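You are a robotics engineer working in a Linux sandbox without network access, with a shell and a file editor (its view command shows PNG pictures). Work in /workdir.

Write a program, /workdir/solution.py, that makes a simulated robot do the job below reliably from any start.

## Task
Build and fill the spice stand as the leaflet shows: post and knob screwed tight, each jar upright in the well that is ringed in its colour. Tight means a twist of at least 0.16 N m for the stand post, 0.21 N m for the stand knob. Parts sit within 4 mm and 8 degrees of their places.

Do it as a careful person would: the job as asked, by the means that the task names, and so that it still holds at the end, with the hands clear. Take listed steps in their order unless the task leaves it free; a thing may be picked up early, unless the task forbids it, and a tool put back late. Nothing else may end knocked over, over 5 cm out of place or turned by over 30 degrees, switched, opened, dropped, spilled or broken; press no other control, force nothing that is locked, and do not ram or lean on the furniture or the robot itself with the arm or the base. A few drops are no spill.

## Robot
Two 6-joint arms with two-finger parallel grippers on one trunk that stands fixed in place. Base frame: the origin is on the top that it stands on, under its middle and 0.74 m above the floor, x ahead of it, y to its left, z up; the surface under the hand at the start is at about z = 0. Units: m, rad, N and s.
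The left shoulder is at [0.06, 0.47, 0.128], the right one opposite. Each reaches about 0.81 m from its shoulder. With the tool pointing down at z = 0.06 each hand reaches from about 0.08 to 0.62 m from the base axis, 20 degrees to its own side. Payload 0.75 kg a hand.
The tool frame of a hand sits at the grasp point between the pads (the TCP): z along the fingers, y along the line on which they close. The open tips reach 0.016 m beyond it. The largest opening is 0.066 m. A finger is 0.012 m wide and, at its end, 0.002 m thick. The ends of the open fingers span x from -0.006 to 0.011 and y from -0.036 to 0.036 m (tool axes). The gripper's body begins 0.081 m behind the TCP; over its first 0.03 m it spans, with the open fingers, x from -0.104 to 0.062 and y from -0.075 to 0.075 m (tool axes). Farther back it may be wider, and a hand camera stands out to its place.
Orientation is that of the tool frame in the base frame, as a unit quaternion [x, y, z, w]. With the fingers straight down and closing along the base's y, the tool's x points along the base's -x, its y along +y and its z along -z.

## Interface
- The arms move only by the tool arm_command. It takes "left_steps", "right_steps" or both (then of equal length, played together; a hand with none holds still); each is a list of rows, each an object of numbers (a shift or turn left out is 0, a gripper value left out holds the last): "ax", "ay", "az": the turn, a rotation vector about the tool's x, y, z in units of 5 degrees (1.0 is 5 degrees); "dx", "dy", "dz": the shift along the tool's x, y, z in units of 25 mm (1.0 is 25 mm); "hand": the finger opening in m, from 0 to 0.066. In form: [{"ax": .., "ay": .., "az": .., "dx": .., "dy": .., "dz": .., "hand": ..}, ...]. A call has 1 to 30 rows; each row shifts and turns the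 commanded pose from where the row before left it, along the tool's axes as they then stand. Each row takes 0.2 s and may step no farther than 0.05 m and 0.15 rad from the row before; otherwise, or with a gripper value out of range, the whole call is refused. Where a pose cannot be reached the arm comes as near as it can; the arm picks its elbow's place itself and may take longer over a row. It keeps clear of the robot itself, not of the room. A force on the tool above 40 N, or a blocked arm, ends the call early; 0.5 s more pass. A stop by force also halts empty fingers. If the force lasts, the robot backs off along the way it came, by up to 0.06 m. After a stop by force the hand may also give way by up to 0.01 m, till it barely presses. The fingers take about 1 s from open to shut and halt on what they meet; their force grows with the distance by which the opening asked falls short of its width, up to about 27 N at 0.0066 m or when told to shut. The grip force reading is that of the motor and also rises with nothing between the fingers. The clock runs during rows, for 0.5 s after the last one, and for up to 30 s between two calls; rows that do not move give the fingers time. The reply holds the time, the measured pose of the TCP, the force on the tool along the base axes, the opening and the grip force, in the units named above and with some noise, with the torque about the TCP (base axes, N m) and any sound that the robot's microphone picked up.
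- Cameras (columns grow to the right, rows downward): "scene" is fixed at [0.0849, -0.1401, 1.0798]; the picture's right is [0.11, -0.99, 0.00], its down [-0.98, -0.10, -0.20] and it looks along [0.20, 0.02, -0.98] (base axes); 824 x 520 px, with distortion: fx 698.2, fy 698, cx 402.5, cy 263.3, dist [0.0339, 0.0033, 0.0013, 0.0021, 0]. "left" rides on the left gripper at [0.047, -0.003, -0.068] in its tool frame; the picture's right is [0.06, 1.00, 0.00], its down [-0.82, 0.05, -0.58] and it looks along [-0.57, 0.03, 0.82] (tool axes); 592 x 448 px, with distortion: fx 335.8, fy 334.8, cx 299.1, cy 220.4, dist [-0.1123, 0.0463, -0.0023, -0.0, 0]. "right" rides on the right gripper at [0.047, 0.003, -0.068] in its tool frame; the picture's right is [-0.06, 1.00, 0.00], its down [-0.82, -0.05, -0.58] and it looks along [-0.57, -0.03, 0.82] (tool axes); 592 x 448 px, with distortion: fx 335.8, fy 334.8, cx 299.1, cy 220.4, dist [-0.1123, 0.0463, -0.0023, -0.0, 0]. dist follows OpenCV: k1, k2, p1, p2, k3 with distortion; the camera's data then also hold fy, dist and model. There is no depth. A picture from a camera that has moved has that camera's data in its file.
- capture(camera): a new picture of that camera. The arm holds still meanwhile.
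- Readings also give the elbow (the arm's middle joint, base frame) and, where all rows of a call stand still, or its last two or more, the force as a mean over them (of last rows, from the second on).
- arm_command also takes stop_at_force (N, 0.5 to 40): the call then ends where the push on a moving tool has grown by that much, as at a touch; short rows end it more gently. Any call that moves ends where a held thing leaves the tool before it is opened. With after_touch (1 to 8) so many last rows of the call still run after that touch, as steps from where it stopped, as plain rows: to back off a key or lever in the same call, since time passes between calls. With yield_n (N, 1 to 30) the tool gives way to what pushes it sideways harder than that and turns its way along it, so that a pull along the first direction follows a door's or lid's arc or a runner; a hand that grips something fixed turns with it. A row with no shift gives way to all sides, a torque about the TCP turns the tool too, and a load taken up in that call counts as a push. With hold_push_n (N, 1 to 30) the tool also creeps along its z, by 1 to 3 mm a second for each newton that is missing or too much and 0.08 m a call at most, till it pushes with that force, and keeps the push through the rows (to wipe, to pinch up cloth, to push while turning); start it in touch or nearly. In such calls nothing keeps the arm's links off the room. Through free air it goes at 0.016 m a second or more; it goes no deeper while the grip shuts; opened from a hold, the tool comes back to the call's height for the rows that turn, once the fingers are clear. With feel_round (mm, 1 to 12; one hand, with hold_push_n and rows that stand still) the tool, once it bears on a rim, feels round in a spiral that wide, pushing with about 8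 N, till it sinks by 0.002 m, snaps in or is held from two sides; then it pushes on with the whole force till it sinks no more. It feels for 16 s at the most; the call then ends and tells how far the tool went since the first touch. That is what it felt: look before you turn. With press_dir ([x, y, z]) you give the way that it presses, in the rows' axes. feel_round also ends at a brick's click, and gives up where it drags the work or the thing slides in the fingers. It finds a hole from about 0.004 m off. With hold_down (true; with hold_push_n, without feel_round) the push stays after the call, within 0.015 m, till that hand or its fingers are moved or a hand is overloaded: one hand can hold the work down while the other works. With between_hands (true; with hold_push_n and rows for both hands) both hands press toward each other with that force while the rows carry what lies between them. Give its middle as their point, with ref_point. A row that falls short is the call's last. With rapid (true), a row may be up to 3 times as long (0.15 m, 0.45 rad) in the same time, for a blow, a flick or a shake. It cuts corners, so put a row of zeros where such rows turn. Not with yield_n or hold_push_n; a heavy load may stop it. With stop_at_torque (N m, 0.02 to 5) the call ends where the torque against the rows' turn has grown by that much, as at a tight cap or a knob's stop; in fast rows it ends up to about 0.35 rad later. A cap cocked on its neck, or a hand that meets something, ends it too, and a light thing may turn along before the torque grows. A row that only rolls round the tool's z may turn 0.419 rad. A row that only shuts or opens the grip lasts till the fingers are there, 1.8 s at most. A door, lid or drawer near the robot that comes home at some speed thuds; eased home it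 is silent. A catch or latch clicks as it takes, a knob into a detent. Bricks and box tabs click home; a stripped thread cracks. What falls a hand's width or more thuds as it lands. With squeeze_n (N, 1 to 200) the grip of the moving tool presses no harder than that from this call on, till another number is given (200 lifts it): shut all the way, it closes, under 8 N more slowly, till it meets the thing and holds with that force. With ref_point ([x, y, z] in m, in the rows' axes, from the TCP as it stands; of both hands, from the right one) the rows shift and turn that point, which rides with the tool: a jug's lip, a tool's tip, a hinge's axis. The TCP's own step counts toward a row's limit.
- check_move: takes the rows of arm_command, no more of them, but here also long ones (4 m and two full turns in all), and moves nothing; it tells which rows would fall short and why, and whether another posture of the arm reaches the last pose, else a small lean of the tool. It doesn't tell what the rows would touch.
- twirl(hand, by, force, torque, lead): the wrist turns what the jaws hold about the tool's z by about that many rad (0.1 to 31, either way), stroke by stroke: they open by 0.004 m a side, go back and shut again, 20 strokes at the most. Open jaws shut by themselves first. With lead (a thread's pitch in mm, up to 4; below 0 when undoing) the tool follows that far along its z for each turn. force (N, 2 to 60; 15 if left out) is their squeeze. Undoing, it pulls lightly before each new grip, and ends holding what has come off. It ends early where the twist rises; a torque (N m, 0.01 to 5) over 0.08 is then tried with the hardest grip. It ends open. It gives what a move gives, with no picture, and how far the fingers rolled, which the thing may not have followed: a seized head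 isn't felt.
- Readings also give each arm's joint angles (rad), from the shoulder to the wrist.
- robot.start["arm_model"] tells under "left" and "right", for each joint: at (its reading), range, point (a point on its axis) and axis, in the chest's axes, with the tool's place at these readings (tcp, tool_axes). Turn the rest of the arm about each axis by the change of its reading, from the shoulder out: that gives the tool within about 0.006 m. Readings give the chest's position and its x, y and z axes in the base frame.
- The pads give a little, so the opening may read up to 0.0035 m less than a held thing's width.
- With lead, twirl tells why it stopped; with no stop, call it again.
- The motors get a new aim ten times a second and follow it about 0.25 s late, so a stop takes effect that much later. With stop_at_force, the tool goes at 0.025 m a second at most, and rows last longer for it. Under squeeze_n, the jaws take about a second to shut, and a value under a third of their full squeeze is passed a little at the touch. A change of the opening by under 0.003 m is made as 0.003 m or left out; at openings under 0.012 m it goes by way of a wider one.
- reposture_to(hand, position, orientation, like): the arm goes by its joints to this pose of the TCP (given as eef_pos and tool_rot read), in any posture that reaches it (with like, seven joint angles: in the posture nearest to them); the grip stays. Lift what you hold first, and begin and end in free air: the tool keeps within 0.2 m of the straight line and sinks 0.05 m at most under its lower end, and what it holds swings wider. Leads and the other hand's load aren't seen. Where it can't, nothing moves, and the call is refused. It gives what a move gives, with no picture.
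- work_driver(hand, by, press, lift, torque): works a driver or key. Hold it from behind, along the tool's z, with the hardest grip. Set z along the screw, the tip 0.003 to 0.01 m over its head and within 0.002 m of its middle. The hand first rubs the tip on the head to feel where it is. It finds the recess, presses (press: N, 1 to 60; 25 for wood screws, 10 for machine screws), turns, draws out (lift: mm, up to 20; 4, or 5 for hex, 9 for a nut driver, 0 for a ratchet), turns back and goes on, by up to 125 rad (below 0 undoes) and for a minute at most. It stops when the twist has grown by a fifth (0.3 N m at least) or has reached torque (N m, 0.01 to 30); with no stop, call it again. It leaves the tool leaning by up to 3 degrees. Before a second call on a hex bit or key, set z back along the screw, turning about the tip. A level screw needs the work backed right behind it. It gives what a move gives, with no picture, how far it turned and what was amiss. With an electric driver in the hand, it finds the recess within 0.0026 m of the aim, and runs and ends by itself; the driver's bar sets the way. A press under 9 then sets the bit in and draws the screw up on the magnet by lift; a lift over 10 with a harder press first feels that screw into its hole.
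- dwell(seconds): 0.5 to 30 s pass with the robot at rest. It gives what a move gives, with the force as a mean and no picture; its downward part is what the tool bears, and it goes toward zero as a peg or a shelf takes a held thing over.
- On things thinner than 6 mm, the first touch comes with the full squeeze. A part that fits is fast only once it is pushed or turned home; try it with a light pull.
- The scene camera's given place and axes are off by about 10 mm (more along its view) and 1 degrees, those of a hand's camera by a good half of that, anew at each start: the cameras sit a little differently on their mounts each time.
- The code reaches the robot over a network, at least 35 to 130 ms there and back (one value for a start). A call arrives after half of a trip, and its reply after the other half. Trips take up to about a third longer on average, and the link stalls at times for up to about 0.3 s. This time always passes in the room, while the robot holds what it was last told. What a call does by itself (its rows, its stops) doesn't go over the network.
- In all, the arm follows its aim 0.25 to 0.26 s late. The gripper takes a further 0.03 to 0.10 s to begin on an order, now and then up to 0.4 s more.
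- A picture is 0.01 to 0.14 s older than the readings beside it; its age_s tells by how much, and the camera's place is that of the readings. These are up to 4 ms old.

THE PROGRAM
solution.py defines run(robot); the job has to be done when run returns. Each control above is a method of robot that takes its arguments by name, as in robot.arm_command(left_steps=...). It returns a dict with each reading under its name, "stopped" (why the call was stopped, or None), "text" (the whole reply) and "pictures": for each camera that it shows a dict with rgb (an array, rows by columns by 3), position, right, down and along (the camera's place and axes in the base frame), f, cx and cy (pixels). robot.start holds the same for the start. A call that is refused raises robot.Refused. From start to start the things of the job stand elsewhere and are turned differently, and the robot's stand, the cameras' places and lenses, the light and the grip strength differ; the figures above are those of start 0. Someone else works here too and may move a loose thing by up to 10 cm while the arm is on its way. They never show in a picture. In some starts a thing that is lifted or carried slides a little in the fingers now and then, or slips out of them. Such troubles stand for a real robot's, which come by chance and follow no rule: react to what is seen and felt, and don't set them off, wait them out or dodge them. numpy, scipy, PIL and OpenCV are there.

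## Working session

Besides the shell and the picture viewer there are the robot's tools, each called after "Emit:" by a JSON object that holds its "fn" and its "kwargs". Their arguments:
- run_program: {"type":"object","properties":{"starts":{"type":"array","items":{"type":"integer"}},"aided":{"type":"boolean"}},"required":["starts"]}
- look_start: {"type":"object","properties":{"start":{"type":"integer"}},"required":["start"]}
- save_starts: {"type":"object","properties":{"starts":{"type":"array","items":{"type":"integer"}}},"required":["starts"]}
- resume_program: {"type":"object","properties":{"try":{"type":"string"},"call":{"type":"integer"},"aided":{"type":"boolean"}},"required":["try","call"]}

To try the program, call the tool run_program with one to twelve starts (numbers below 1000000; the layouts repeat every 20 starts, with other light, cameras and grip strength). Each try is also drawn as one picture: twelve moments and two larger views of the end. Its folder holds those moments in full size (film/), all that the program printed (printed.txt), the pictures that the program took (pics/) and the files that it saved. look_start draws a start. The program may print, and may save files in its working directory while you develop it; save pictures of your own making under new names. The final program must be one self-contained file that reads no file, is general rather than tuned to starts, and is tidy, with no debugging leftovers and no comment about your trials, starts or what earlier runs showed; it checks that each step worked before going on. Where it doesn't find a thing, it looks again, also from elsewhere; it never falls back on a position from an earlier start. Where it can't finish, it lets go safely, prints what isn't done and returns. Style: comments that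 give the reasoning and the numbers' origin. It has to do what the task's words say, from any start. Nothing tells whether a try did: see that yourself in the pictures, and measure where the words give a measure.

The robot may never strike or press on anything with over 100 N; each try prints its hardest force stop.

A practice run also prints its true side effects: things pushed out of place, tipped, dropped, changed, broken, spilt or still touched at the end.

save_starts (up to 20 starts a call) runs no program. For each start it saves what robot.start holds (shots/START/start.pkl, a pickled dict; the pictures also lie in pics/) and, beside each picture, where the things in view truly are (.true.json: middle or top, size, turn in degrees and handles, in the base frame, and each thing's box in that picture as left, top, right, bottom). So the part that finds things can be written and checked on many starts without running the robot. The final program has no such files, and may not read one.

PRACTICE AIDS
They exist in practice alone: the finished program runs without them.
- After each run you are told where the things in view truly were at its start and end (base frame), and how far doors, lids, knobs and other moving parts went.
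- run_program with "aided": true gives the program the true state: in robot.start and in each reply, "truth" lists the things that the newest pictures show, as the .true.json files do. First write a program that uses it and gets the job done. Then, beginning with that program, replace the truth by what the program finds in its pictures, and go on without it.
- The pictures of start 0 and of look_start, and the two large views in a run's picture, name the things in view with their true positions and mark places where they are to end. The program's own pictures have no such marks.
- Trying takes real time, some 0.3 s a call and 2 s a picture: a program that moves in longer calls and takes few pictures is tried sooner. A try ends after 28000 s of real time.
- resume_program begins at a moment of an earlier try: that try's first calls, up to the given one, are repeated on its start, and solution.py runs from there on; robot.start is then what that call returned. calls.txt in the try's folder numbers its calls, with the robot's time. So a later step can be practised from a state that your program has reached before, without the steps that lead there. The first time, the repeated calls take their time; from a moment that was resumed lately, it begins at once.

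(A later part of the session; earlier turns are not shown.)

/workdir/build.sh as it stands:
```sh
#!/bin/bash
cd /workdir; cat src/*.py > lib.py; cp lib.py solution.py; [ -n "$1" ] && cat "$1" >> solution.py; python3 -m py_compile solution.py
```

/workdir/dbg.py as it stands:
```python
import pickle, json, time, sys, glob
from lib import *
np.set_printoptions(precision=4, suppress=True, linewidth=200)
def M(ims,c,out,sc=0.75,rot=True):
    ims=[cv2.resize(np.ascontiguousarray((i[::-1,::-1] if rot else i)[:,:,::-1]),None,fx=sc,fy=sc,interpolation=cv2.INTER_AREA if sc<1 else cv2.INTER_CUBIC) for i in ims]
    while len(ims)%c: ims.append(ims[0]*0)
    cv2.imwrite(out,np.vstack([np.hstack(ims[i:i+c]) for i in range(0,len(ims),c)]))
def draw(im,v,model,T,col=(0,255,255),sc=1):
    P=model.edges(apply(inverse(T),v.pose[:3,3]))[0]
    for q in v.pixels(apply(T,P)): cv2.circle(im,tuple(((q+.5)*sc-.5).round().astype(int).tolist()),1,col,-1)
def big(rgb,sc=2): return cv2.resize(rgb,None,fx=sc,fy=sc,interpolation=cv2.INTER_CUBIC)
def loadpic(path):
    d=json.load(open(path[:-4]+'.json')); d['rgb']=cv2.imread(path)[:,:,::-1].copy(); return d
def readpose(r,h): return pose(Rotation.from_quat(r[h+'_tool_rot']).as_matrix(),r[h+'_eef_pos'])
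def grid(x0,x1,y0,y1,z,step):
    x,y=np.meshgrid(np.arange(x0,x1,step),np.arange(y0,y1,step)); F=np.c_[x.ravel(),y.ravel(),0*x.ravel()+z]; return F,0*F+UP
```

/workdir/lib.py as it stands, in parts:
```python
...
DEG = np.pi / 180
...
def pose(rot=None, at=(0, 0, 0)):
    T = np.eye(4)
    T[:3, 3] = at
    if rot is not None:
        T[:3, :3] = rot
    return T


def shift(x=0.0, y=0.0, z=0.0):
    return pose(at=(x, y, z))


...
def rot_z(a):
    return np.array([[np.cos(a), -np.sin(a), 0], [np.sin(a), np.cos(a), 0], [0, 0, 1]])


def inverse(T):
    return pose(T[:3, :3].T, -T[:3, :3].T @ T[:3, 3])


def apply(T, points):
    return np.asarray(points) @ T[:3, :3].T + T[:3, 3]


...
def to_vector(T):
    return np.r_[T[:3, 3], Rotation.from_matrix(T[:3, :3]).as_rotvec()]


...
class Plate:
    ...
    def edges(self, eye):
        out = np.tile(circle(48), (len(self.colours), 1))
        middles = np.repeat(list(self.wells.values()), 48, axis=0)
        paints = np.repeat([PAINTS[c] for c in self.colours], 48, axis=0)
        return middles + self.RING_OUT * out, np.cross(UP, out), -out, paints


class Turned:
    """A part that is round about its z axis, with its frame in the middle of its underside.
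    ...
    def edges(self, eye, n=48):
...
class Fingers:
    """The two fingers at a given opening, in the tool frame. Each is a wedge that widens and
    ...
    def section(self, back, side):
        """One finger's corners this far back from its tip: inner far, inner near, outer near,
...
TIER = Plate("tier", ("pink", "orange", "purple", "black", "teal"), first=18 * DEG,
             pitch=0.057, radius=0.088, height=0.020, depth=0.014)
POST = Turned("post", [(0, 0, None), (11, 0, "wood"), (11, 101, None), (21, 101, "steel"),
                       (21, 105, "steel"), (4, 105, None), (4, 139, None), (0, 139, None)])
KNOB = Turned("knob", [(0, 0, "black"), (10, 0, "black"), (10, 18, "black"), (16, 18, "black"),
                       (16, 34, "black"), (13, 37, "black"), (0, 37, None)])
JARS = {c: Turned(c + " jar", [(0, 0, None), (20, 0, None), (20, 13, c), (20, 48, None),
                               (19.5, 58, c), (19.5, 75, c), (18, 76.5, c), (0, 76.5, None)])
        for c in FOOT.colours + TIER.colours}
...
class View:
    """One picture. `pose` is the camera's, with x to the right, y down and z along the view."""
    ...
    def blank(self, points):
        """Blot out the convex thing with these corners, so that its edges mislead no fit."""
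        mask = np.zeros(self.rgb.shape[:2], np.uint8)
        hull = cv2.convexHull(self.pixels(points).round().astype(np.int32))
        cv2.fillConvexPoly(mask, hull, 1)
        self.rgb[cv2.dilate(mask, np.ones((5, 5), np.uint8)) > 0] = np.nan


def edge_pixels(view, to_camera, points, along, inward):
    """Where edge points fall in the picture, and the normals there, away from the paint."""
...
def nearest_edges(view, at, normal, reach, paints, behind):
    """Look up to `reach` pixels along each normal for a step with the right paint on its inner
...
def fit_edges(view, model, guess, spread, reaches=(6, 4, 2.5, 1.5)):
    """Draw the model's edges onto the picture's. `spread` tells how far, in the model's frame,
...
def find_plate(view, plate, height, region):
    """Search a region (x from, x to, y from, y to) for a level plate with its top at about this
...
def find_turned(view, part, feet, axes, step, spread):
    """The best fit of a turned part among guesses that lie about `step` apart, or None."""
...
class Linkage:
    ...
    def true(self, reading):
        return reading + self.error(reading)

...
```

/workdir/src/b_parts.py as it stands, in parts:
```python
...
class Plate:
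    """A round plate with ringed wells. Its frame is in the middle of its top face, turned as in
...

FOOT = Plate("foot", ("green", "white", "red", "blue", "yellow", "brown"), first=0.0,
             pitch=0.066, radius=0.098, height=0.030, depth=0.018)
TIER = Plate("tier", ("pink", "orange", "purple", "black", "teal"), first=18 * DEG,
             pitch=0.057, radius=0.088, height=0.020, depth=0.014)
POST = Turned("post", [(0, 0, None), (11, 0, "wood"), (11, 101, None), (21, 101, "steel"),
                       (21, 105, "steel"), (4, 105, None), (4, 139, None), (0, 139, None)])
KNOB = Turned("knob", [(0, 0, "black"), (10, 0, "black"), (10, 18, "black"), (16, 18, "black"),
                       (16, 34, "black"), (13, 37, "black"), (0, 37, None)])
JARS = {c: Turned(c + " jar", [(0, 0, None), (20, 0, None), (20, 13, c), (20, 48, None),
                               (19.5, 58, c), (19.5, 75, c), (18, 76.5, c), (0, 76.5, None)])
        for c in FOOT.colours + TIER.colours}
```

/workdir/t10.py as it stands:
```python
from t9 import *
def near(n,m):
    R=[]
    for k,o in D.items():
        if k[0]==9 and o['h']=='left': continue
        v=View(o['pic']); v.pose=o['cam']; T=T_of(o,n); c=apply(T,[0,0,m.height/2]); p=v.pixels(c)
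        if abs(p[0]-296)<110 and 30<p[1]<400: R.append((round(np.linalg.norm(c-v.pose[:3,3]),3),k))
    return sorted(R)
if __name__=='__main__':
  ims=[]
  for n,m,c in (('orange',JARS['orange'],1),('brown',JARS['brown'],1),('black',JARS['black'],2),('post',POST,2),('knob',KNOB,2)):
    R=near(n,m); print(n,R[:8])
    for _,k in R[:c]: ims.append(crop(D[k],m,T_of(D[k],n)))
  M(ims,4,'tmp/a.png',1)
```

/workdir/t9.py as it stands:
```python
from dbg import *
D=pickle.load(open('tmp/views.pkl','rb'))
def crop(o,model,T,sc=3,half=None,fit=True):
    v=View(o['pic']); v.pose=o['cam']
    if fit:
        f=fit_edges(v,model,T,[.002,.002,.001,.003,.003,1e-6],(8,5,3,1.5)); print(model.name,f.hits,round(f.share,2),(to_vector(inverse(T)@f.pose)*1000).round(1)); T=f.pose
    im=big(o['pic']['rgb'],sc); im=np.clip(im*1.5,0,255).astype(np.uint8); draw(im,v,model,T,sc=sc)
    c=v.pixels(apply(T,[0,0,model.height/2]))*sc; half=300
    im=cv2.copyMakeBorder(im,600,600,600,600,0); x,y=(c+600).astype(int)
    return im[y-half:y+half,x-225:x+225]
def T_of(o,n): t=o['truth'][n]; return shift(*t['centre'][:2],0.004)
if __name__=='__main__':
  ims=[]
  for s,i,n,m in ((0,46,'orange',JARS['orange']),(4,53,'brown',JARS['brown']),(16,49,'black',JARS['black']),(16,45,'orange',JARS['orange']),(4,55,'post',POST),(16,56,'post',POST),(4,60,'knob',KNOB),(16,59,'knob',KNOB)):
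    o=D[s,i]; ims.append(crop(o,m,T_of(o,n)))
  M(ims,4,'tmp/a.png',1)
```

View /workdir/tmp/a.png

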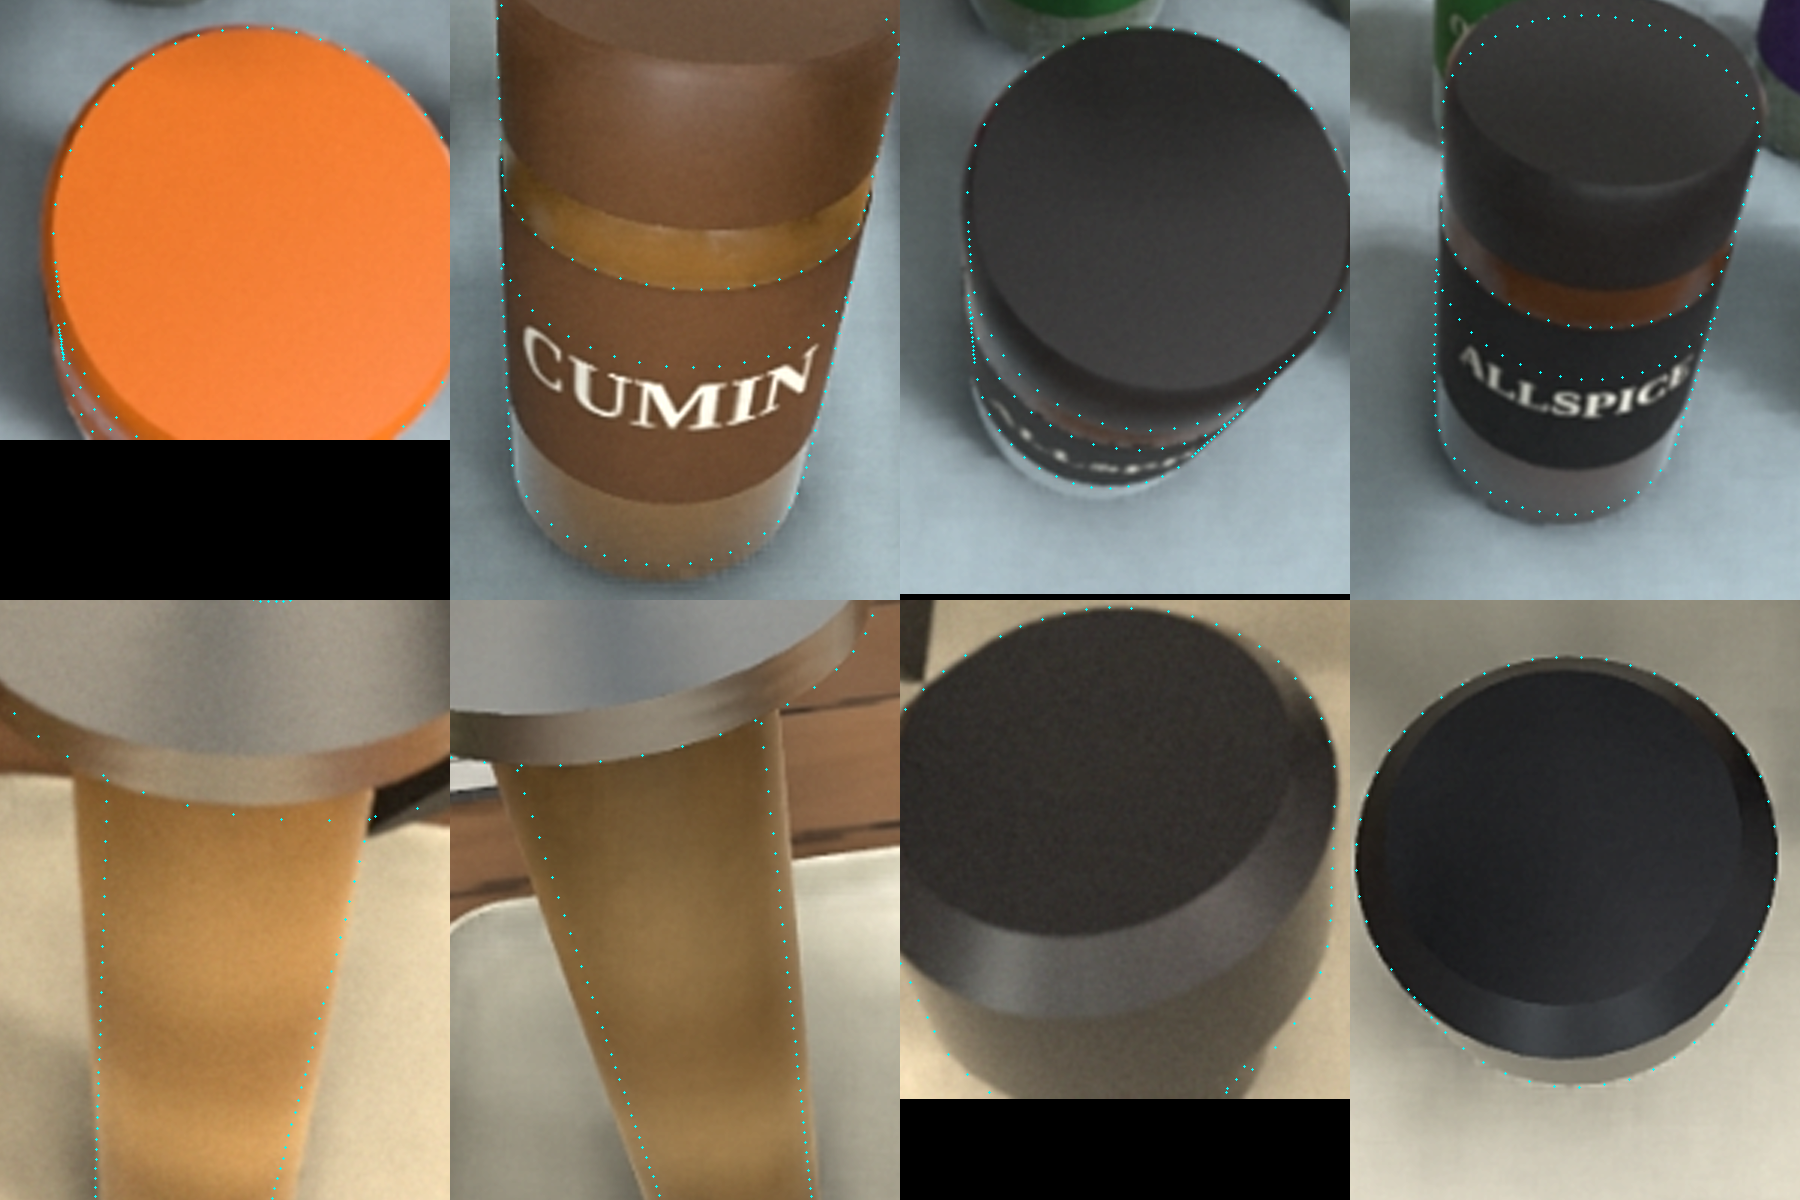

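```bash
cd /workdir && cat > t11.py <<'EOF'
from t10 import *
def getview(o):
    v=View(o['pic']); v.pose=o['cam']; F=Fingers(o['gap'])
    for side in (1,-1): v.blank(apply(o['tool'],np.vstack([F.section(b,side) for b in np.arange(0,0.066,0.005)])))
    return v
def refine(make,p0,items,steps=(1,0.5,0.25,0.12),free=None,spread=[.003,.003,.002,.004,.004,1e-6]):
    # items: (view, colour, T)
    p=np.array(p0,float); Ts=[T for _,_,T in items]
    def score(p,reach,upd=False):
        tot=0
        for i,(v,c,T) in enumerate(items):
            m=make(p,c); f=fit_edges(v,m,Ts[i],spread,reach)
            P,A,I,C=m.edges(apply(inverse(f.pose),v.pose[:3,3])); TT=inverse(v.pose)@f.pose
            at,n=edge_pixels(v,lambda q:apply(TT,q),P,A,I); off,mer,ins=nearest_edges(v,at,n,3,C,None)
            tot+=(mer*np.exp(-0.5*(off/0.8)**2)).sum()/max(ins.sum(),20)
            if upd: Ts[i]=f.pose; print('  ',c,f.hits,round(f.share,2),(to_vector(inverse(T)@f.pose)*1000).round(1))
        return tot/len(items)
    for st in steps:
        best=score(p,(10,6,3,1.5),True); best=score(p,(3,1.5))
        for it in range(2):
          for j in (free or range(len(p))):
            for d in (st,-st):
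                while True:
                    q=p.copy(); q[j]+=d; sc=score(q,(3,1.5))
                    if sc>best: p,best=q,sc
                    else: break
        print(st,p,best,flush=True)
    return p,Ts
def jar(p,c): return Turned(c,[(0,0,None),(20,0,None),(20,p[0],c),(20,p[1],None),(p[3],p[2],c),(p[3],76.5-p[4],c),(p[3]-p[4],76.5,c),(0,76.5,None)])
if __name__=='__main__':
    items=[]
    for n in ('orange','brown','black'):
        for _,k in near(n,JARS[n])[:8]:
            if k[0]!=4: items.append((getview(D[k]),n,T_of(D[k],n)))
    p,Ts=refine(jar,[22,55,61,20,1.0],items)
EOF
time python3 t11.py
```

```text
   orange 84 0.69 [ 2.6 -0.3  2.  -0.1  2.7 -0. ]
   orange 43 0.36 [ 0.5  0.2 -1.6  0.5 -0.8  0. ]
   orange 94 0.75 [ 1.2  0.1  2.9 -0.4  1.4  0. ]
   orange 79 0.63 [-3.6  0.6  3.  -0.4  0.7  0. ]
   orange 107 0.85 [ 2.6  0.1  2.4  0.2  2.3 -0. ]
   brown 58 0.46 [-0.5  0.7  2.8 -0.4  0.7  0. ]
   brown 99 0.84 [-1.  -0.5  0.7 -1.2  3.3 -0. ]
   brown 97 0.8 [ 1.5 -0.2  1.8 -1.2  2.3 -0. ]
   brown 86 0.68 [-0.2  0.2  2.9 -0.8  1.5  0. ]
   brown 88 0.7 [-2.9 -0.7  2.4 -0.   1.1 -0. ]
   black 99 0.81 [ 1.9  0.   1.5  0.   3.8 -0. ]
   black 99 0.84 [-1.7 -0.4  0.6  0.6  2.5 -0. ]
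   black 88 0.7 [ 0.3  0.6  3.1 -0.6  1.2  0. ]
   black 83 0.66 [-3.  -0.4  2.4 -0.5  1.3  0. ]
   black 107 0.85 [ 1.5  0.6  2.   1.2  2.4 -0. ]
1 [20. 53. 61. 20.  1.] 0.5744936767842682
   orange 93 0.76 [ 2.7 -0.3  2.   0.2  2.9 -0. ]
   orange 41 0.35 [ 1.2  0.4 -2.6  0.6 -1.4 -0. ]
   orange 115 0.91 [ 2.3  0.2  2.4 -0.7  1.3  0. ]
   orange 110 0.87 [-3.1  0.5  2.9 -0.5  1.2 -0. ]
   orange 112 0.89 [ 2.9  0.2  2.2  0.8  3.1 -0. ]
   brown 99 0.79 [ 0.6  0.6  2.4  0.5  2.3 -0. ]
   brown 100 0.85 [-0.9 -0.6  0.5 -2.3  5.2  0. ]
   brown 108 0.89 [ 1.6 -0.1  1.9 -0.7  2.3 -0. ]
   brown 116 0.92 [ 0.6  0.3  2.6 -0.5  2.  -0. ]
   brown 116 0.92 [-2.3 -0.7  2.3 -0.1  1.8  0. ]
   black 111 0.91 [ 2.1  0.1  1.3 -0.2  4.6  0. ]
   black 98 0.83 [-1.5 -0.4  0.2  0.2  5.2  0. ]
   black 113 0.9 [ 1.3  0.7  2.7 -0.   1.7 -0. ]
   black 116 0.92 [-2.5 -0.4  2.3  0.   2.4 -0. ]
   black 118 0.94 [ 2.1  0.6  1.8  1.8  3.5 -0. ]
0.5 [19.5 53.  60.5 20.   1. ] 0.591534681830208
   orange 93 0.76 [ 2.8 -0.2  1.9  0.3  3.  -0. ]
   orange 46 0.38 [ 1.5  0.5 -3.1  0.5 -1.9 -0. ]
   orange 114 0.9 [ 2.7  0.3  2.2 -0.9  1.2  0. ]
   orange 108 0.86 [-2.8  0.5  2.7 -0.7  2.2 -0. ]
   orange 110 0.87 [ 3.   0.2  2.1  1.1  3.7 -0. ]
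   brown 109 0.87 [ 1.   0.6  2.3  0.9  1.1 -0. ]
   brown 98 0.83 [-0.9 -0.6  0.4 -2.8  5.8  0. ]
   brown 106 0.87 [ 1.7 -0.1  1.8 -0.7  2.2 -0. ]
   brown 115 0.91 [ 0.9  0.4  2.5 -0.   1.6 -0. ]
   brown 116 0.92 [-2.  -0.7  2.1 -0.2  2.4  0. ]
   black 112 0.92 [ 2.2  0.   1.2 -0.6  4.9  0. ]
   black 98 0.83 [-1.4 -0.4  0.  -0.1  6.2  0. ]
   black 115 0.91 [ 1.7  0.8  2.5  0.3  1.3 -0. ]
   black 115 0.91 [-2.2 -0.4  2.1  0.3  2.9 -0. ]
   black 118 0.94 [ 2.2  0.7  1.6  2.2  4.2 -0. ]
0.25 [19.75 53.25 60.25 19.75  1.  ] 0.6171244231380465
   orange 93 0.75 [ 2.5 -0.3  2.9  1.   1.1 -0. ]
   orange 55 0.44 [ 1.4  0.7 -2.7  0.4 -2.3 -0. ]
   orange 117 0.91 [ 2.2  0.2  2.7 -0.6 -0.   0. ]
   orange 110 0.86 [-3.3  0.6  3.2  0.2  2.2 -0. ]
   orange 107 0.84 [ 2.6  0.2  3.2  1.6  2.8 -0. ]
   brown 117 0.91 [ 0.7  0.6  2.5  1.3 -1.  -0. ]
   brown 107 0.89 [-1.1 -0.6  1.5 -2.4  3.9  0. ]
   brown 110 0.89 [ 1.4 -0.1  2.9  0.5  0.2 -0. ]
   brown 120 0.94 [ 0.5  0.4  2.9  1.   0.2 -0. ]
   brown 119 0.93 [-2.4 -0.7  2.6 -0.1  1.5  0. ]
   black 116 0.94 [ 1.9  0.   2.2  0.4  3.  -0. ]
   black 109 0.91 [-1.6 -0.4  1.   0.2  4.8  0. ]
   black 122 0.95 [ 1.3  0.7  2.9  1.2  0.2 -0. ]
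   black 120 0.94 [-2.6 -0.3  2.5  1.   2.1 -0. ]
   black 119 0.93 [ 1.7  0.7  2.7  3.2  3.3 -0. ]
0.12 [19.51 53.25 60.25 19.75  1.  ] 0.6178173290336858
real	0m9.163s
user	0m9.057s
sys	0m0.280s
```

```bash
cd /workdir && cat > t12.py <<'EOF'
from t11 import *
for s in (0,4,16,9):
  E=[]
  for k,o in D.items():
    if k[0]!=s or o['h']!='right': continue
    v=getview(o); t=o['truth']['tier']; T=pose(rot_z(t['yaw']*DEG),t['centre'][:2]+[0.024])
    f=fit_edges(v,TIER,T,[.005]*3+[.01]*3,(10,6,3,1.5))
    if f.hits>110: E.append(to_vector(inverse(T)@f.pose)*1000)
  print(s,np.round(E,1))
def post(p,c): return Turned('post',[(0,0,None),(p[0],0,"wood"),(p[0],p[1]-p[2],None),(21,p[1]-p[2],"steel"),(21,p[1],"steel"),(4,p[1],None),(4,139,None),(0,139,None)])
def knob(p,c): return Turned("knob", [(0, 0, "black"), (p[0], 0, "black"), (p[0], p[1], "black"), (16, p[1], "black"),(16, p[2], "black"), (p[3], 37, "black"), (0, 37, None)])
def items(n,m,N=16): return [(getview(D[k]),n,shift(z=.002)@T_of(D[k],n)) for d,k in near(n,m)[:N]]
refine(post,[12.5,105,4],items('post',POST),steps=(1,.5,.25))
refine(knob,[10,18,34,13],items('knob',KNOB,12),steps=(1,.5,.25))
EOF
time python3 t12.py
```

```text
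0 [[ 1.2 -3.7  0.9 -0.3 -1.1  6.9]]
4 []
16 []
9 [[-0.8  6.3  2.3  0.6 -1.2  9.2]]
   post 37 0.27 [ -0.    0.9   1.5 -11.9   0.4  -0. ]
   post 146 0.85 [-0.3  1.  -0.1  2.2  1.5 -0. ]
   post 101 0.74 [ 2.   2.9  0.5 -2.2  0.1  0. ]
   post 66 0.94 [ 1.8  1.   0.1 -0.1  0.2 -0. ]
   post 85 0.89 [-1.7  0.2  1.4 -0.6 -0.6  0. ]
   post 80 0.89 [ 2.7  2.8 -0.1  4.3 -0.2  0. ]
   post 148 0.87 [-4.2 -1.8 -0.7  1.2  3.1 -0. ]
   post 59 0.54 [-3.  -2.3 -1.6 -0.5  0.4  0. ]
   post 138 0.82 [ 2.5  4.2  0.4  2.6  1.6 -0. ]
   post 93 0.83 [-4.7 -1.9 -1.2 -4.  -1.8 -0. ]
   post 5 0.06 [ 0.4 -0.4 -1.5  0.1  0.1 -0. ]
   post 168 0.94 [ 2.6  3.4  0.3  0.9 -1.1 -0. ]
   post 85 0.89 [ 0.3  2.   1.1 -0.8 -0.1 -0. ]
   post 143 0.83 [ 1.4  2.4  0.7 -1.  -0.5  0. ]
   post 97 0.75 [ 1.4  1.   0.2 -1.8  2.9  0. ]
   post 75 0.55 [-3.4 -2.1 -1.2 -1.2  1.7  0. ]
1 [ 12.5 105.    4. ] 0.49783324952645536
   post 75 0.54 [  1.2  -0.3   1.  -33.9  -4.9   0. ]
   post 147 0.86 [-0.3  1.1 -0.1  2.8  1.9 -0. ]
   post 104 0.76 [ 2.1  2.9  0.5 -2.8  0.   0. ]
   post 65 0.93 [ 1.9  1.   0.1 -0.   0.  -0. ]
   post 84 0.88 [-2.1  0.2  1.9 -1.2 -1.2 -0. ]
   post 80 0.9 [ 2.8  2.9 -0.2  5.8 -0.9 -0. ]
   post 147 0.86 [-4.3 -1.8 -0.7  1.4  4.2  0. ]
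   post 63 0.57 [-3.1 -2.5 -1.6 -1.7  1.4 -0. ]
   post 134 0.79 [ 2.6  4.3  0.3  3.7  2.1 -0. ]
   post 96 0.86 [-4.8 -1.9 -1.1 -5.1 -3.1  0. ]
   post 8 0.09 [ 0.8 -1.2 -3.3  0.3  0.4  0. ]
   post 168 0.94 [ 2.6  3.4  0.3  1.1 -1.6 -0. ]
   post 85 0.89 [ 0.2  1.9  1.2 -0.9 -0.1 -0. ]
   post 144 0.83 [ 1.4  2.4  0.7 -1.1 -0.9  0. ]
   post 96 0.73 [ 1.3  1.   0.1 -2.4  4.1 -0. ]
   post 76 0.55 [-3.6 -2.2 -1.2 -2.2  4.  -0. ]
0.5 [ 12.5 105.    4. ] 0.5173850085085617
   post 111 0.8 [  2.1  -0.9   0.8 -41.3 -10.6   0.1]
   post 147 0.86 [-0.3  1.1 -0.1  2.9  2.  -0. ]
   post 103 0.76 [ 2.1  2.9  0.5 -3.   0.   0. ]
   post 65 0.93 [ 1.9  1.1  0.1  0.1 -0.1  0. ]
   post 82 0.85 [-2.2  0.2  2.  -1.3 -1.6  0. ]
   post 81 0.9 [ 2.9  3.  -0.2  6.2 -1.6 -0. ]
   post 147 0.86 [-4.4 -1.8 -0.7  1.5  4.6  0. ]
   post 62 0.56 [-3.2 -2.5 -1.6 -2.6  2.4 -0. ]
   post 133 0.79 [ 2.5  4.3  0.3  4.1  2.4 -0. ]
   post 97 0.87 [-4.8 -2.  -1.  -5.5 -4.3  0. ]
   post 0 0.0 [ 0.8 -1.2 -3.3  0.3  0.4  0. ]
   post 169 0.94 [ 2.6  3.4  0.3  1.1 -1.8 -0. ]
   post 85 0.89 [ 0.2  1.9  1.2 -1.  -0.  -0. ]
   post 144 0.83 [ 1.4  2.4  0.7 -1.  -1.   0. ]
   post 97 0.74 [ 1.2  0.9  0.1 -2.6  4.5 -0. ]
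   post 78 0.57 [-3.7 -2.2 -1.3 -2.7  5.7 -0. ]
0.25 [ 12.75 105.     4.25] 0.5277073778808631
   knob 37 0.69 [ 3.2  1.4 -0.9  0.2  0.1  0. ]
   knob 53 0.88 [ 2.5  0.3 -0.6  0.1 -0.6  0. ]
   knob 50 0.55 [-0.3  0.2 -0.2  0.1  0.   0. ]
   knob 55 0.92 [-2.3 -0.5 -3.3  0.1 -0.7  0. ]
   knob 31 0.34 [ 2.   1.5 -3.6 -0.5  0.9  0. ]
   knob 31 0.52 [ 5.1  1.7 -3.8 -0.3  0.1 -0. ]
   knob 46 0.51 [ 1.9  1.8  1.  -0.2  0.1  0. ]
   knob 54 0.86 [ 2.   0.4 -1.3  0.1 -0.  -0. ]
   knob 45 0.63 [-4.4 -0.2 -0.2 -0.2  0.7  0. ]
   knob 46 0.65 [2.6 1.8 1.4 0.  1.  0. ]
   knob 55 0.65 [ 1.4  5.1 -2.2 -0.1  0.1 -0. ]
   knob 75 0.82 [ 1.1  0.2 -0.5  0.2  0.   0. ]
1 [11. 21. 34. 13.] 0.6212646814018173
   knob 44 0.8 [ 2.9  1.2 -0.5  0.3  0.3  0. ]
   knob 53 0.91 [ 2.3  0.3 -0.4  0.1 -0.7 -0. ]
   knob 83 0.91 [ 1.4  0.1 -0.6  0.5 -0.2 -0. ]
   knob 52 0.9 [-2.6 -0.6 -3.  -0.1 -0.5 -0. ]
   knob 85 0.91 [-3.6  0.4 -1.9 -2.   1.5  0. ]
   knob 38 0.57 [ 4.3  1.9 -2.5 -0.4 -0.1  0. ]
   knob 90 0.97 [ 3.9  1.6  0.3  0.8 -0.3 -0. ]
   knob 64 0.88 [ 1.4  0.3 -0.5  0.2  0.5  0. ]
   knob 63 0.84 [-3.2  0.1 -2.  -0.1  0.9 -0. ]
   knob 65 0.87 [ 3.8  1.7 -0.2  0.1  1.  -0. ]
   knob 83 0.95 [ 2.1  3.8 -2.5 -0.2  0.3 -0. ]
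   knob 92 0.99 [ 0.8 -2.1 -1.3  0.5  0.  -0. ]
0.5 [11. 21. 34. 13.] 0.631520916608057
   knob 44 0.8 [ 2.9  1.2 -0.5  0.3  0.6  0. ]
   knob 53 0.91 [ 2.3  0.3 -0.4 -0.  -0.8 -0. ]
   knob 83 0.91 [ 1.4  0.1 -0.6  0.7 -0.4 -0. ]
   knob 52 0.9 [-2.6 -0.6 -3.  -0.3 -0.3 -0. ]
   knob 85 0.91 [-3.7  0.4 -1.9 -3.3  2.4  0. ]
   knob 40 0.6 [ 4.2  1.9 -2.4 -0.5 -0.3  0. ]
   knob 90 0.97 [ 4.   1.7  0.3  1.7 -0.8 -0. ]
   knob 64 0.88 [ 1.4  0.3 -0.4  0.3  1.   0. ]
   knob 63 0.84 [-3.1  0.1 -2.2 -0.1  1.3 -0. ]
   knob 66 0.88 [ 3.8  1.7 -0.4  0.2  1.1 -0. ]
   knob 83 0.95 [ 2.1  3.8 -2.4 -0.2  0.5 -0. ]
   knob 92 0.99 [ 0.5 -3.5 -2.2  0.7  0.  -0. ]
0.25 [11.   21.   34.   13.25] 0.6337022761762918
real	0m10.266s
user	0m10.140s
sys	0m0.300s
```

```bash
cd /workdir && python3 - <<'EOF'
p='src/b_parts.py'; s=open(p).read()
i=s.index('FOOT = Plate(')
s=s[:i]+'''FOOT = Plate("foot", ("green", "white", "red", "blue", "yellow", "brown"), first=0.0,
             pitch=0.066, radius=0.098, height=0.028, depth=0.018)
TIER = Plate("tier", ("pink", "orange", "purple", "black", "teal"), first=18 * DEG,
             pitch=0.057, radius=0.088, height=0.020, depth=0.014)
POST = Turned("post", [(0, 0, None), (12.5, 0, "wood"), (12.5, 101, None), (21, 101, "steel"),
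                       (21, 105, "steel"), (4, 105, None), (4, 139, None), (0, 139, None)])
KNOB = Turned("knob", [(0, 0, "black"), (11, 0, "black"), (11, 21, "black"), (16, 21, "black"),
                       (16, 34, "black"), (13, 37, "black"), (0, 37, None)])
JARS = {c: Turned(c + " jar", [(0, 0, None), (20, 0, None), (20, 19.6, c), (20, 53.2, None),
                               (19.8, 60.3, c), (19.8, 75.5, c), (18.8, 76.5, c), (0, 76.5, None)])
        for c in FOOT.colours + TIER.colours}


'''
open(p,'w').write(s)
EOF
./build.sh; cat > t13.py <<'EOF'
from dbg import *
def truth(path):
    d=json.load(open(path)); return {(t['name'].split()[0] if t['name'].endswith('jar') else t['name'].split()[-1]):t for t in d['things']}
if __name__=='__main__':
  ims=[]
  for s in range(20):
    d=pickle.load(open(f'shots/{s}/start.pkl','rb')); tr=truth(f'shots/{s}/pics/000_scene.true.json')
    v=View(d['pictures']['scene']); t=time.time()
    f=find_plate(v,FOOT,0.028,(0.1,0.6,-0.4,0.3))
    T=pose(rot_z(tr['foot']['yaw']*DEG),tr['foot']['centre'][:2]+[0.028])
    # turn the camera so that the foot lands right
    e=T[:3,3]-f.pose[:3,3]; v.pose=shift(*e)@v.pose
    F,A=grid(0.1,0.55,-0.65,0.55,0.004,0.004); out=[]
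    im=big(d['pictures']['scene']['rgb'],1)
    for n,m in list(JARS.items())+[('post',POST),('knob',KNOB)]:
        g=find_turned(v,m,F,A,0.004,[.01,.01,.001,.01,.01,1e-6])
        if g is None: out.append(f'{n}:-'+('' if 'box' in tr.get(n,{}) else '(hid)')); continue
        draw(im,v,m,g.pose)
        err=np.linalg.norm(g.pose[:2,3]-tr[n]['centre'][:2])*1000 if n in tr else -1
        out.append(f'{n}:{err:.0f}/{g.share:.2f}/{g.paint:.2f}')
    ims.append(im)
    print(s,f.hits,(e*1000).round(0),round(time.time()-t,1),*out,flush=True)
  M(ims[:6],2,'tmp/a.png',1,False)
EOF
python3 t13.py
```

```text
0 151 [-2. -2.  8.] 5.5 green:4/0.84/0.63 white:9/0.77/0.77 red:3/0.55/0.47 blue:6/0.77/0.69 yellow:5/0.84/0.74 brown:2/0.78/0.64 pink:5/0.77/0.74 orange:6/0.80/0.57 purple:3/0.89/0.67 black:4/0.86/0.78 teal:6/0.89/0.75 post:4/0.84/0.61 knob:329/0.63/0.84
1 142 [ 15.  -7. -30.] 5.8 green:2/0.83/0.71 white:7/0.74/0.90 red:2/0.72/0.69 blue:4/0.69/0.45 yellow:4/0.81/0.71 brown:1/0.92/0.75 pink:4/0.82/0.79 orange:4/0.92/0.80 purple:1/0.79/0.43 black:3/0.95/0.76 teal:4/0.80/0.60 post:3/0.86/0.78 knob:3/0.94/0.52
2 131 [ 19.  14. -13.] 6.2 green:5/0.80/0.67 white:2/0.79/0.93 red:6/0.60/0.55 blue:7/0.61/0.60 yellow:7/0.73/0.69 brown:2/0.72/0.79 pink:7/0.72/0.77 orange:6/0.76/0.72 purple:3/0.75/0.56 black:5/0.88/0.94 teal:6/0.44/0.56 post:5/0.39/0.65 knob:5/0.80/0.84
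3 115 [-17.  -1.   9.] 5.9 green:1/0.82/0.71 white:5/0.89/0.92 red:2/0.68/0.61 blue:1/0.70/0.61 yellow:1/0.77/0.69 brown:1/0.81/0.82 pink:2/0.71/0.78 orange:1/0.73/0.69 purple:1/0.83/0.56 black:1/0.92/0.94 teal:2/0.72/0.73 post:1/0.95/0.85 knob:317/0.78/0.98
4 187 [  1. -19.   2.] 6.2 green:2/0.75/0.71 white:2/0.82/0.83 red:2/0.65/0.60 blue:4/0.74/0.71 yellow:3/0.79/0.69 brown:3/0.74/0.73 pink:2/0.73/0.76 orange:3/0.76/0.64 purple:2/0.85/0.65 black:2/0.91/0.90 teal:- post:2/0.95/0.84 knob:2/0.87/0.70
5 155 [ -5. -16.   3.] 6.5 green:0/0.87/0.71 white:6/0.73/0.94 red:1/0.72/0.66 blue:2/0.69/0.55 yellow:1/0.83/0.76 brown:1/0.77/0.79 pink:1/0.67/0.86 orange:1/0.79/0.72 purple:1/0.80/0.57 black:1/0.94/0.86 teal:2/0.63/0.48 post:1/0.93/0.80 knob:438/0.55/0.87
6 109 [ 18. -15. -18.] 5.9 green:4/0.79/0.69 white:4/0.71/0.92 red:4/0.37/0.44 blue:6/0.67/0.47 yellow:6/0.83/0.69 brown:2/0.82/0.82 pink:6/0.78/0.78 orange:7/0.86/0.76 purple:3/0.74/0.44 black:4/0.98/0.82 teal:7/0.73/0.72 post:3/0.89/0.85 knob:-1/0.54/0.83
7 117 [  8. -22. -31.] 5.8 green:2/0.86/0.74 white:6/0.70/0.91 red:1/0.58/0.61 blue:6/0.75/0.60 yellow:5/0.83/0.78 brown:0/0.89/0.77 pink:4/0.82/0.85 orange:5/0.80/0.72 purple:1/0.87/0.67 black:1/0.92/0.88 teal:6/0.88/0.80 post:140/0.57/0.58 knob:-1/0.65/0.95
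8 116 [14. 12. 13.] 5.9 green:7/0.91/0.63 white:9/0.64/0.82 red:6/0.82/0.68 blue:11/0.80/0.62 yellow:10/0.80/0.67 brown:5/0.92/0.77 pink:10/0.73/0.72 orange:10/0.88/0.67 purple:6/0.89/0.68 black:7/0.95/0.82 teal:12/0.74/0.59 post:3/0.88/0.89 knob:3/0.97/0.87
9 103 [ 14. -16. -10.] 6.4 green:5/0.82/0.66 white:9/0.81/0.81 red:4/0.45/0.45 blue:6/0.78/0.69 yellow:6/0.83/0.71 brown:3/0.80/0.72 pink:5/0.77/0.75 orange:6/0.83/0.60 purple:14/0.23/0.39 black:4/0.93/0.88 teal:7/0.75/0.74 post:3/0.92/0.77 knob:387/0.65/0.81
10 167 [-17. -18. -10.] 6.1 green:2/0.79/0.71 white:5/0.86/0.94 red:1/0.72/0.69 blue:1/0.73/0.53 yellow:1/0.80/0.71 brown:2/0.80/0.82 pink:2/0.71/0.83 orange:2/0.77/0.74 purple:2/0.84/0.53 black:2/0.89/0.89 teal:0/0.82/0.73 post:1/0.81/0.90 knob:469/0.64/0.88
11 111 [22.  4. -3.] 5.5 green:2/0.83/0.69 white:5/0.77/0.89 red:- blue:2/0.64/0.43 yellow:1/0.83/0.69 brown:1/0.86/0.81 pink:1/0.83/0.79 orange:2/0.80/0.74 purple:1/0.90/0.58 black:1/0.94/0.86 teal:1/0.70/0.64 post:2/0.88/0.90 knob:-1/0.67/0.90
12 195 [-19.  25.  25.] 5.3 green:2/0.85/0.62 white:2/0.63/0.84 red:2/0.77/0.62 blue:4/0.68/0.45 yellow:3/0.82/0.56 brown:1/0.92/0.71 pink:4/0.78/0.67 orange:4/0.86/0.68 purple:2/0.73/0.47 black:2/0.93/0.76 teal:5/0.77/0.60 post:1/0.54/0.73 knob:124/0.71/0.57
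13 160 [-16.  -2.   4.] 5.4 green:1/0.77/0.67 white:2/0.96/0.93 red:1/0.69/0.57 blue:3/0.67/0.61 yellow:2/0.77/0.77 brown:512/0.77/0.73 pink:2/0.80/0.85 orange:2/0.81/0.66 purple:6/0.70/0.68 black:1/0.87/0.89 teal:2/0.67/0.78 post:1/0.96/0.83 knob:1/0.91/0.72
14 145 [-1.  1. -0.] 5.2 green:3/0.67/0.66 white:4/0.91/0.94 red:2/0.66/0.63 blue:7/0.58/0.48 yellow:5/0.74/0.69 brown:3/0.76/0.79 pink:5/0.82/0.81 orange:6/0.84/0.68 purple:2/0.69/0.48 black:4/0.89/0.87 teal:9/0.58/0.75 post:212/0.45/0.75 knob:2/0.93/0.70
15 157 [ 19. -15.  10.] 5.4 green:5/0.86/0.73 white:2/0.79/0.91 red:3/0.67/0.60 blue:8/0.71/0.64 yellow:6/0.56/0.35 brown:4/0.83/0.79 pink:6/0.72/0.81 orange:8/0.86/0.69 purple:4/0.75/0.61 black:5/0.95/0.95 teal:8/0.60/0.60 post:2/0.53/0.72 knob:3/0.90/0.82
16 121 [27.  1. -0.] 5.4 green:3/0.80/0.68 white:8/0.85/0.87 red:4/0.68/0.64 blue:4/0.55/0.51 yellow:5/0.43/0.50 brown:2/0.86/0.80 pink:4/0.70/0.74 orange:3/0.77/0.68 purple:1/0.67/0.60 black:3/0.95/0.93 teal:- post:1/0.83/0.85 knob:2/0.80/0.86
17 197 [ 12. -12.  -6.] 4.6 green:4/0.76/0.70 white:19/0.64/0.78 red:4/0.75/0.62 blue:5/0.58/0.49 yellow:5/0.65/0.60 brown:3/0.88/0.72 pink:5/0.75/0.75 orange:5/0.91/0.74 purple:3/0.61/0.51 black:4/0.92/0.83 teal:5/0.77/0.68 post:1/0.88/0.88 knob:3/0.96/0.68
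18 154 [ 10. -14.  18.] 5.6 green:9/0.84/0.69 white:15/0.81/0.94 red:7/0.82/0.72 blue:12/0.66/0.57 yellow:10/0.85/0.75 brown:6/0.92/0.86 pink:11/0.78/0.83 orange:12/0.87/0.78 purple:6/0.82/0.58 black:9/0.95/0.89 teal:12/0.77/0.77 post:6/0.61/0.72 knob:-1/0.68/0.92
19 151 [ 8. 14.  2.] 5.4 green:1/0.89/0.71 white:3/0.99/0.94 red:2/0.75/0.59 blue:2/0.45/0.51 yellow:2/0.76/0.76 brown:0/0.83/0.75 pink:2/0.73/0.84 orange:1/0.79/0.68 purple:2/0.74/0.56 black:1/0.86/0.85 teal:3/0.67/0.76 post:1/0.96/0.80 knob:0/1.00/0.59
```

```bash
cd /workdir && python3 - <<'EOF'
import pickle,json,numpy as np
from t13 import truth
for s in range(20):
    tr={}
    for c in ('left','right','scene'): tr.update(truth(f'shots/{s}/pics/000_{c}.true.json'))
    J=np.array([t['centre'] for k,t in tr.items() if t['name'].endswith('jar')])
    d=json.load(open(f'shots/{s}/pics/000_scene.true.json'))['things']
    o=[(t['name'][:12],t['centre'][:2],t['size'][:2],t['yaw']) for t in d if not t['name'].endswith('jar') and t['name'].split()[-1] not in('foot','tier','post','knob')]
    print(s,'foot',tr['foot']['centre'][:2],tr['foot']['yaw'],'tier',tr['tier']['centre'][:2],tr['tier']['yaw'],'jars',J[:,0].min(),J[:,0].max(),J[:,1].min(),J[:,1].max(),o)
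EOF
```

```text
0 foot [0.332, -0.112] -86.0 tier [0.34, -0.457] -69.0 jars 0.247 0.397 0.056 0.272 [('pale blue ja', [0.322, 0.164], [0.31, 0.26], -90.0)]
1 foot [0.332, -0.112] -86.0 tier [0.335, -0.466] -58.0 jars 0.254 0.408 0.059 0.278 [('pale blue ja', [0.331, 0.168], [0.31, 0.26], -91.0)]
2 foot [0.332, -0.112] -86.0 tier [0.335, -0.447] -56.0 jars 0.215 0.396 0.09 0.326 [('pale blue ja', [0.305, 0.208], [0.31, 0.26], -81.0)]
3 foot [0.332, -0.062] -86.0 tier [0.333, -0.392] -69.0 jars 0.243 0.416 0.121 0.352 [('pale blue ja', [0.329, 0.236], [0.31, 0.26], -84.0)]
4 foot [0.332, -0.062] -86.0 tier [0.33, -0.396] -63.0 jars 0.259 0.418 0.151 0.374 [('cream parts ', [0.329, -0.356], [0.31, 0.26], -88.0)]
5 foot [0.332, -0.112] -86.0 tier [0.333, -0.449] -70.0 jars 0.25 0.408 0.065 0.286 [('spice leafle', [0.604, -0.095], [0.42, 0.193], -86.0)]
6 foot [0.332, -0.112] -86.0 tier [0.333, -0.438] -65.0 jars 0.22 0.394 0.076 0.308 [('pale blue ja', [0.307, 0.192], [0.31, 0.26], -83.0), ('spice leafle', [0.609, -0.126], [0.42, 0.193], -90.0)]
7 foot [0.332, -0.112] -86.0 tier [0.338, -0.443] -59.0 jars 0.259 0.409 0.057 0.273 [('spice leafle', [0.603, -0.048], [0.42, 0.193], -88.0), ('pale blue ja', [0.334, 0.165], [0.31, 0.26], -90.0)]
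8 foot [0.332, -0.112] -86.0 tier [0.339, -0.444] -64.0 jars 0.227 0.396 0.085 0.313 [('spice leafle', [0.602, -0.1], [0.42, 0.193], -86.0)]
9 foot [0.332, -0.112] -86.0 tier [0.339, -0.449] -64.0 jars 0.241 0.415 0.082 0.313 [('pale blue ja', [0.328, 0.197], [0.31, 0.26], -83.0)]
10 foot [0.332, -0.112] -86.0 tier [0.349, -0.449] -65.0 jars 0.209 0.39 0.086 0.322 [('spice leafle', [0.604, -0.095], [0.42, 0.193], -86.0)]
11 foot [0.332, -0.112] -86.0 tier [0.342, -0.442] -59.0 jars 0.262 0.412 0.055 0.272 [('spice leafle', [0.598, -0.019], [0.42, 0.193], -88.0), ('pale blue ja', [0.337, 0.164], [0.31, 0.26], -90.0)]
12 foot [0.332, -0.112] -86.0 tier [0.335, -0.437] -67.0 jars 0.242 0.41 0.071 0.299 [('spice leafle', [0.598, -0.091], [0.42, 0.193], -86.0)]
13 foot [0.346, -0.062] -88.0 tier [0.346, -0.396] -64.0 jars 0.243 0.399 0.144 0.365 [('cream parts ', [0.346, -0.356], [0.31, 0.26], -89.0)]
14 foot [0.332, -0.112] -86.0 tier [0.335, -0.455] -68.0 jars 0.221 0.406 0.075 0.313 [('spice leafle', [0.599, -0.043], [0.42, 0.193], -90.0)]
15 foot [0.332, -0.112] -86.0 tier [0.341, -0.437] -62.0 jars 0.235 0.405 0.094 0.323 [('pale blue ja', [0.32, 0.209], [0.31, 0.26], -84.0)]
16 foot [0.332, -0.012] -86.0 tier [0.354, -0.366] -64.0 jars 0.261 0.412 0.195 0.412 [('pale blue ja', [0.337, 0.303], [0.31, 0.26], -90.0)]
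17 foot [0.338, -0.113] -86.0 tier [0.336, -0.474] -55.0 jars 0.268 0.423 0.069 0.289 [('pale blue ja', [0.346, 0.179], [0.31, 0.26], -91.0)]
18 foot [0.332, -0.112] -86.0 tier [0.341, -0.454] -65.0 jars 0.241 0.395 0.101 0.32 [('spice leafle', [0.591, 0.022], [0.42, 0.193], -92.0), ('pale blue ja', [0.318, 0.21], [0.31, 0.26], -89.0)]
19 foot [0.332, -0.012] -86.0 tier [0.348, -0.34] -61.0 jars 0.239 0.413 0.182 0.414 [('cream parts ', [0.345, -0.301], [0.31, 0.26], -86.0)]
```

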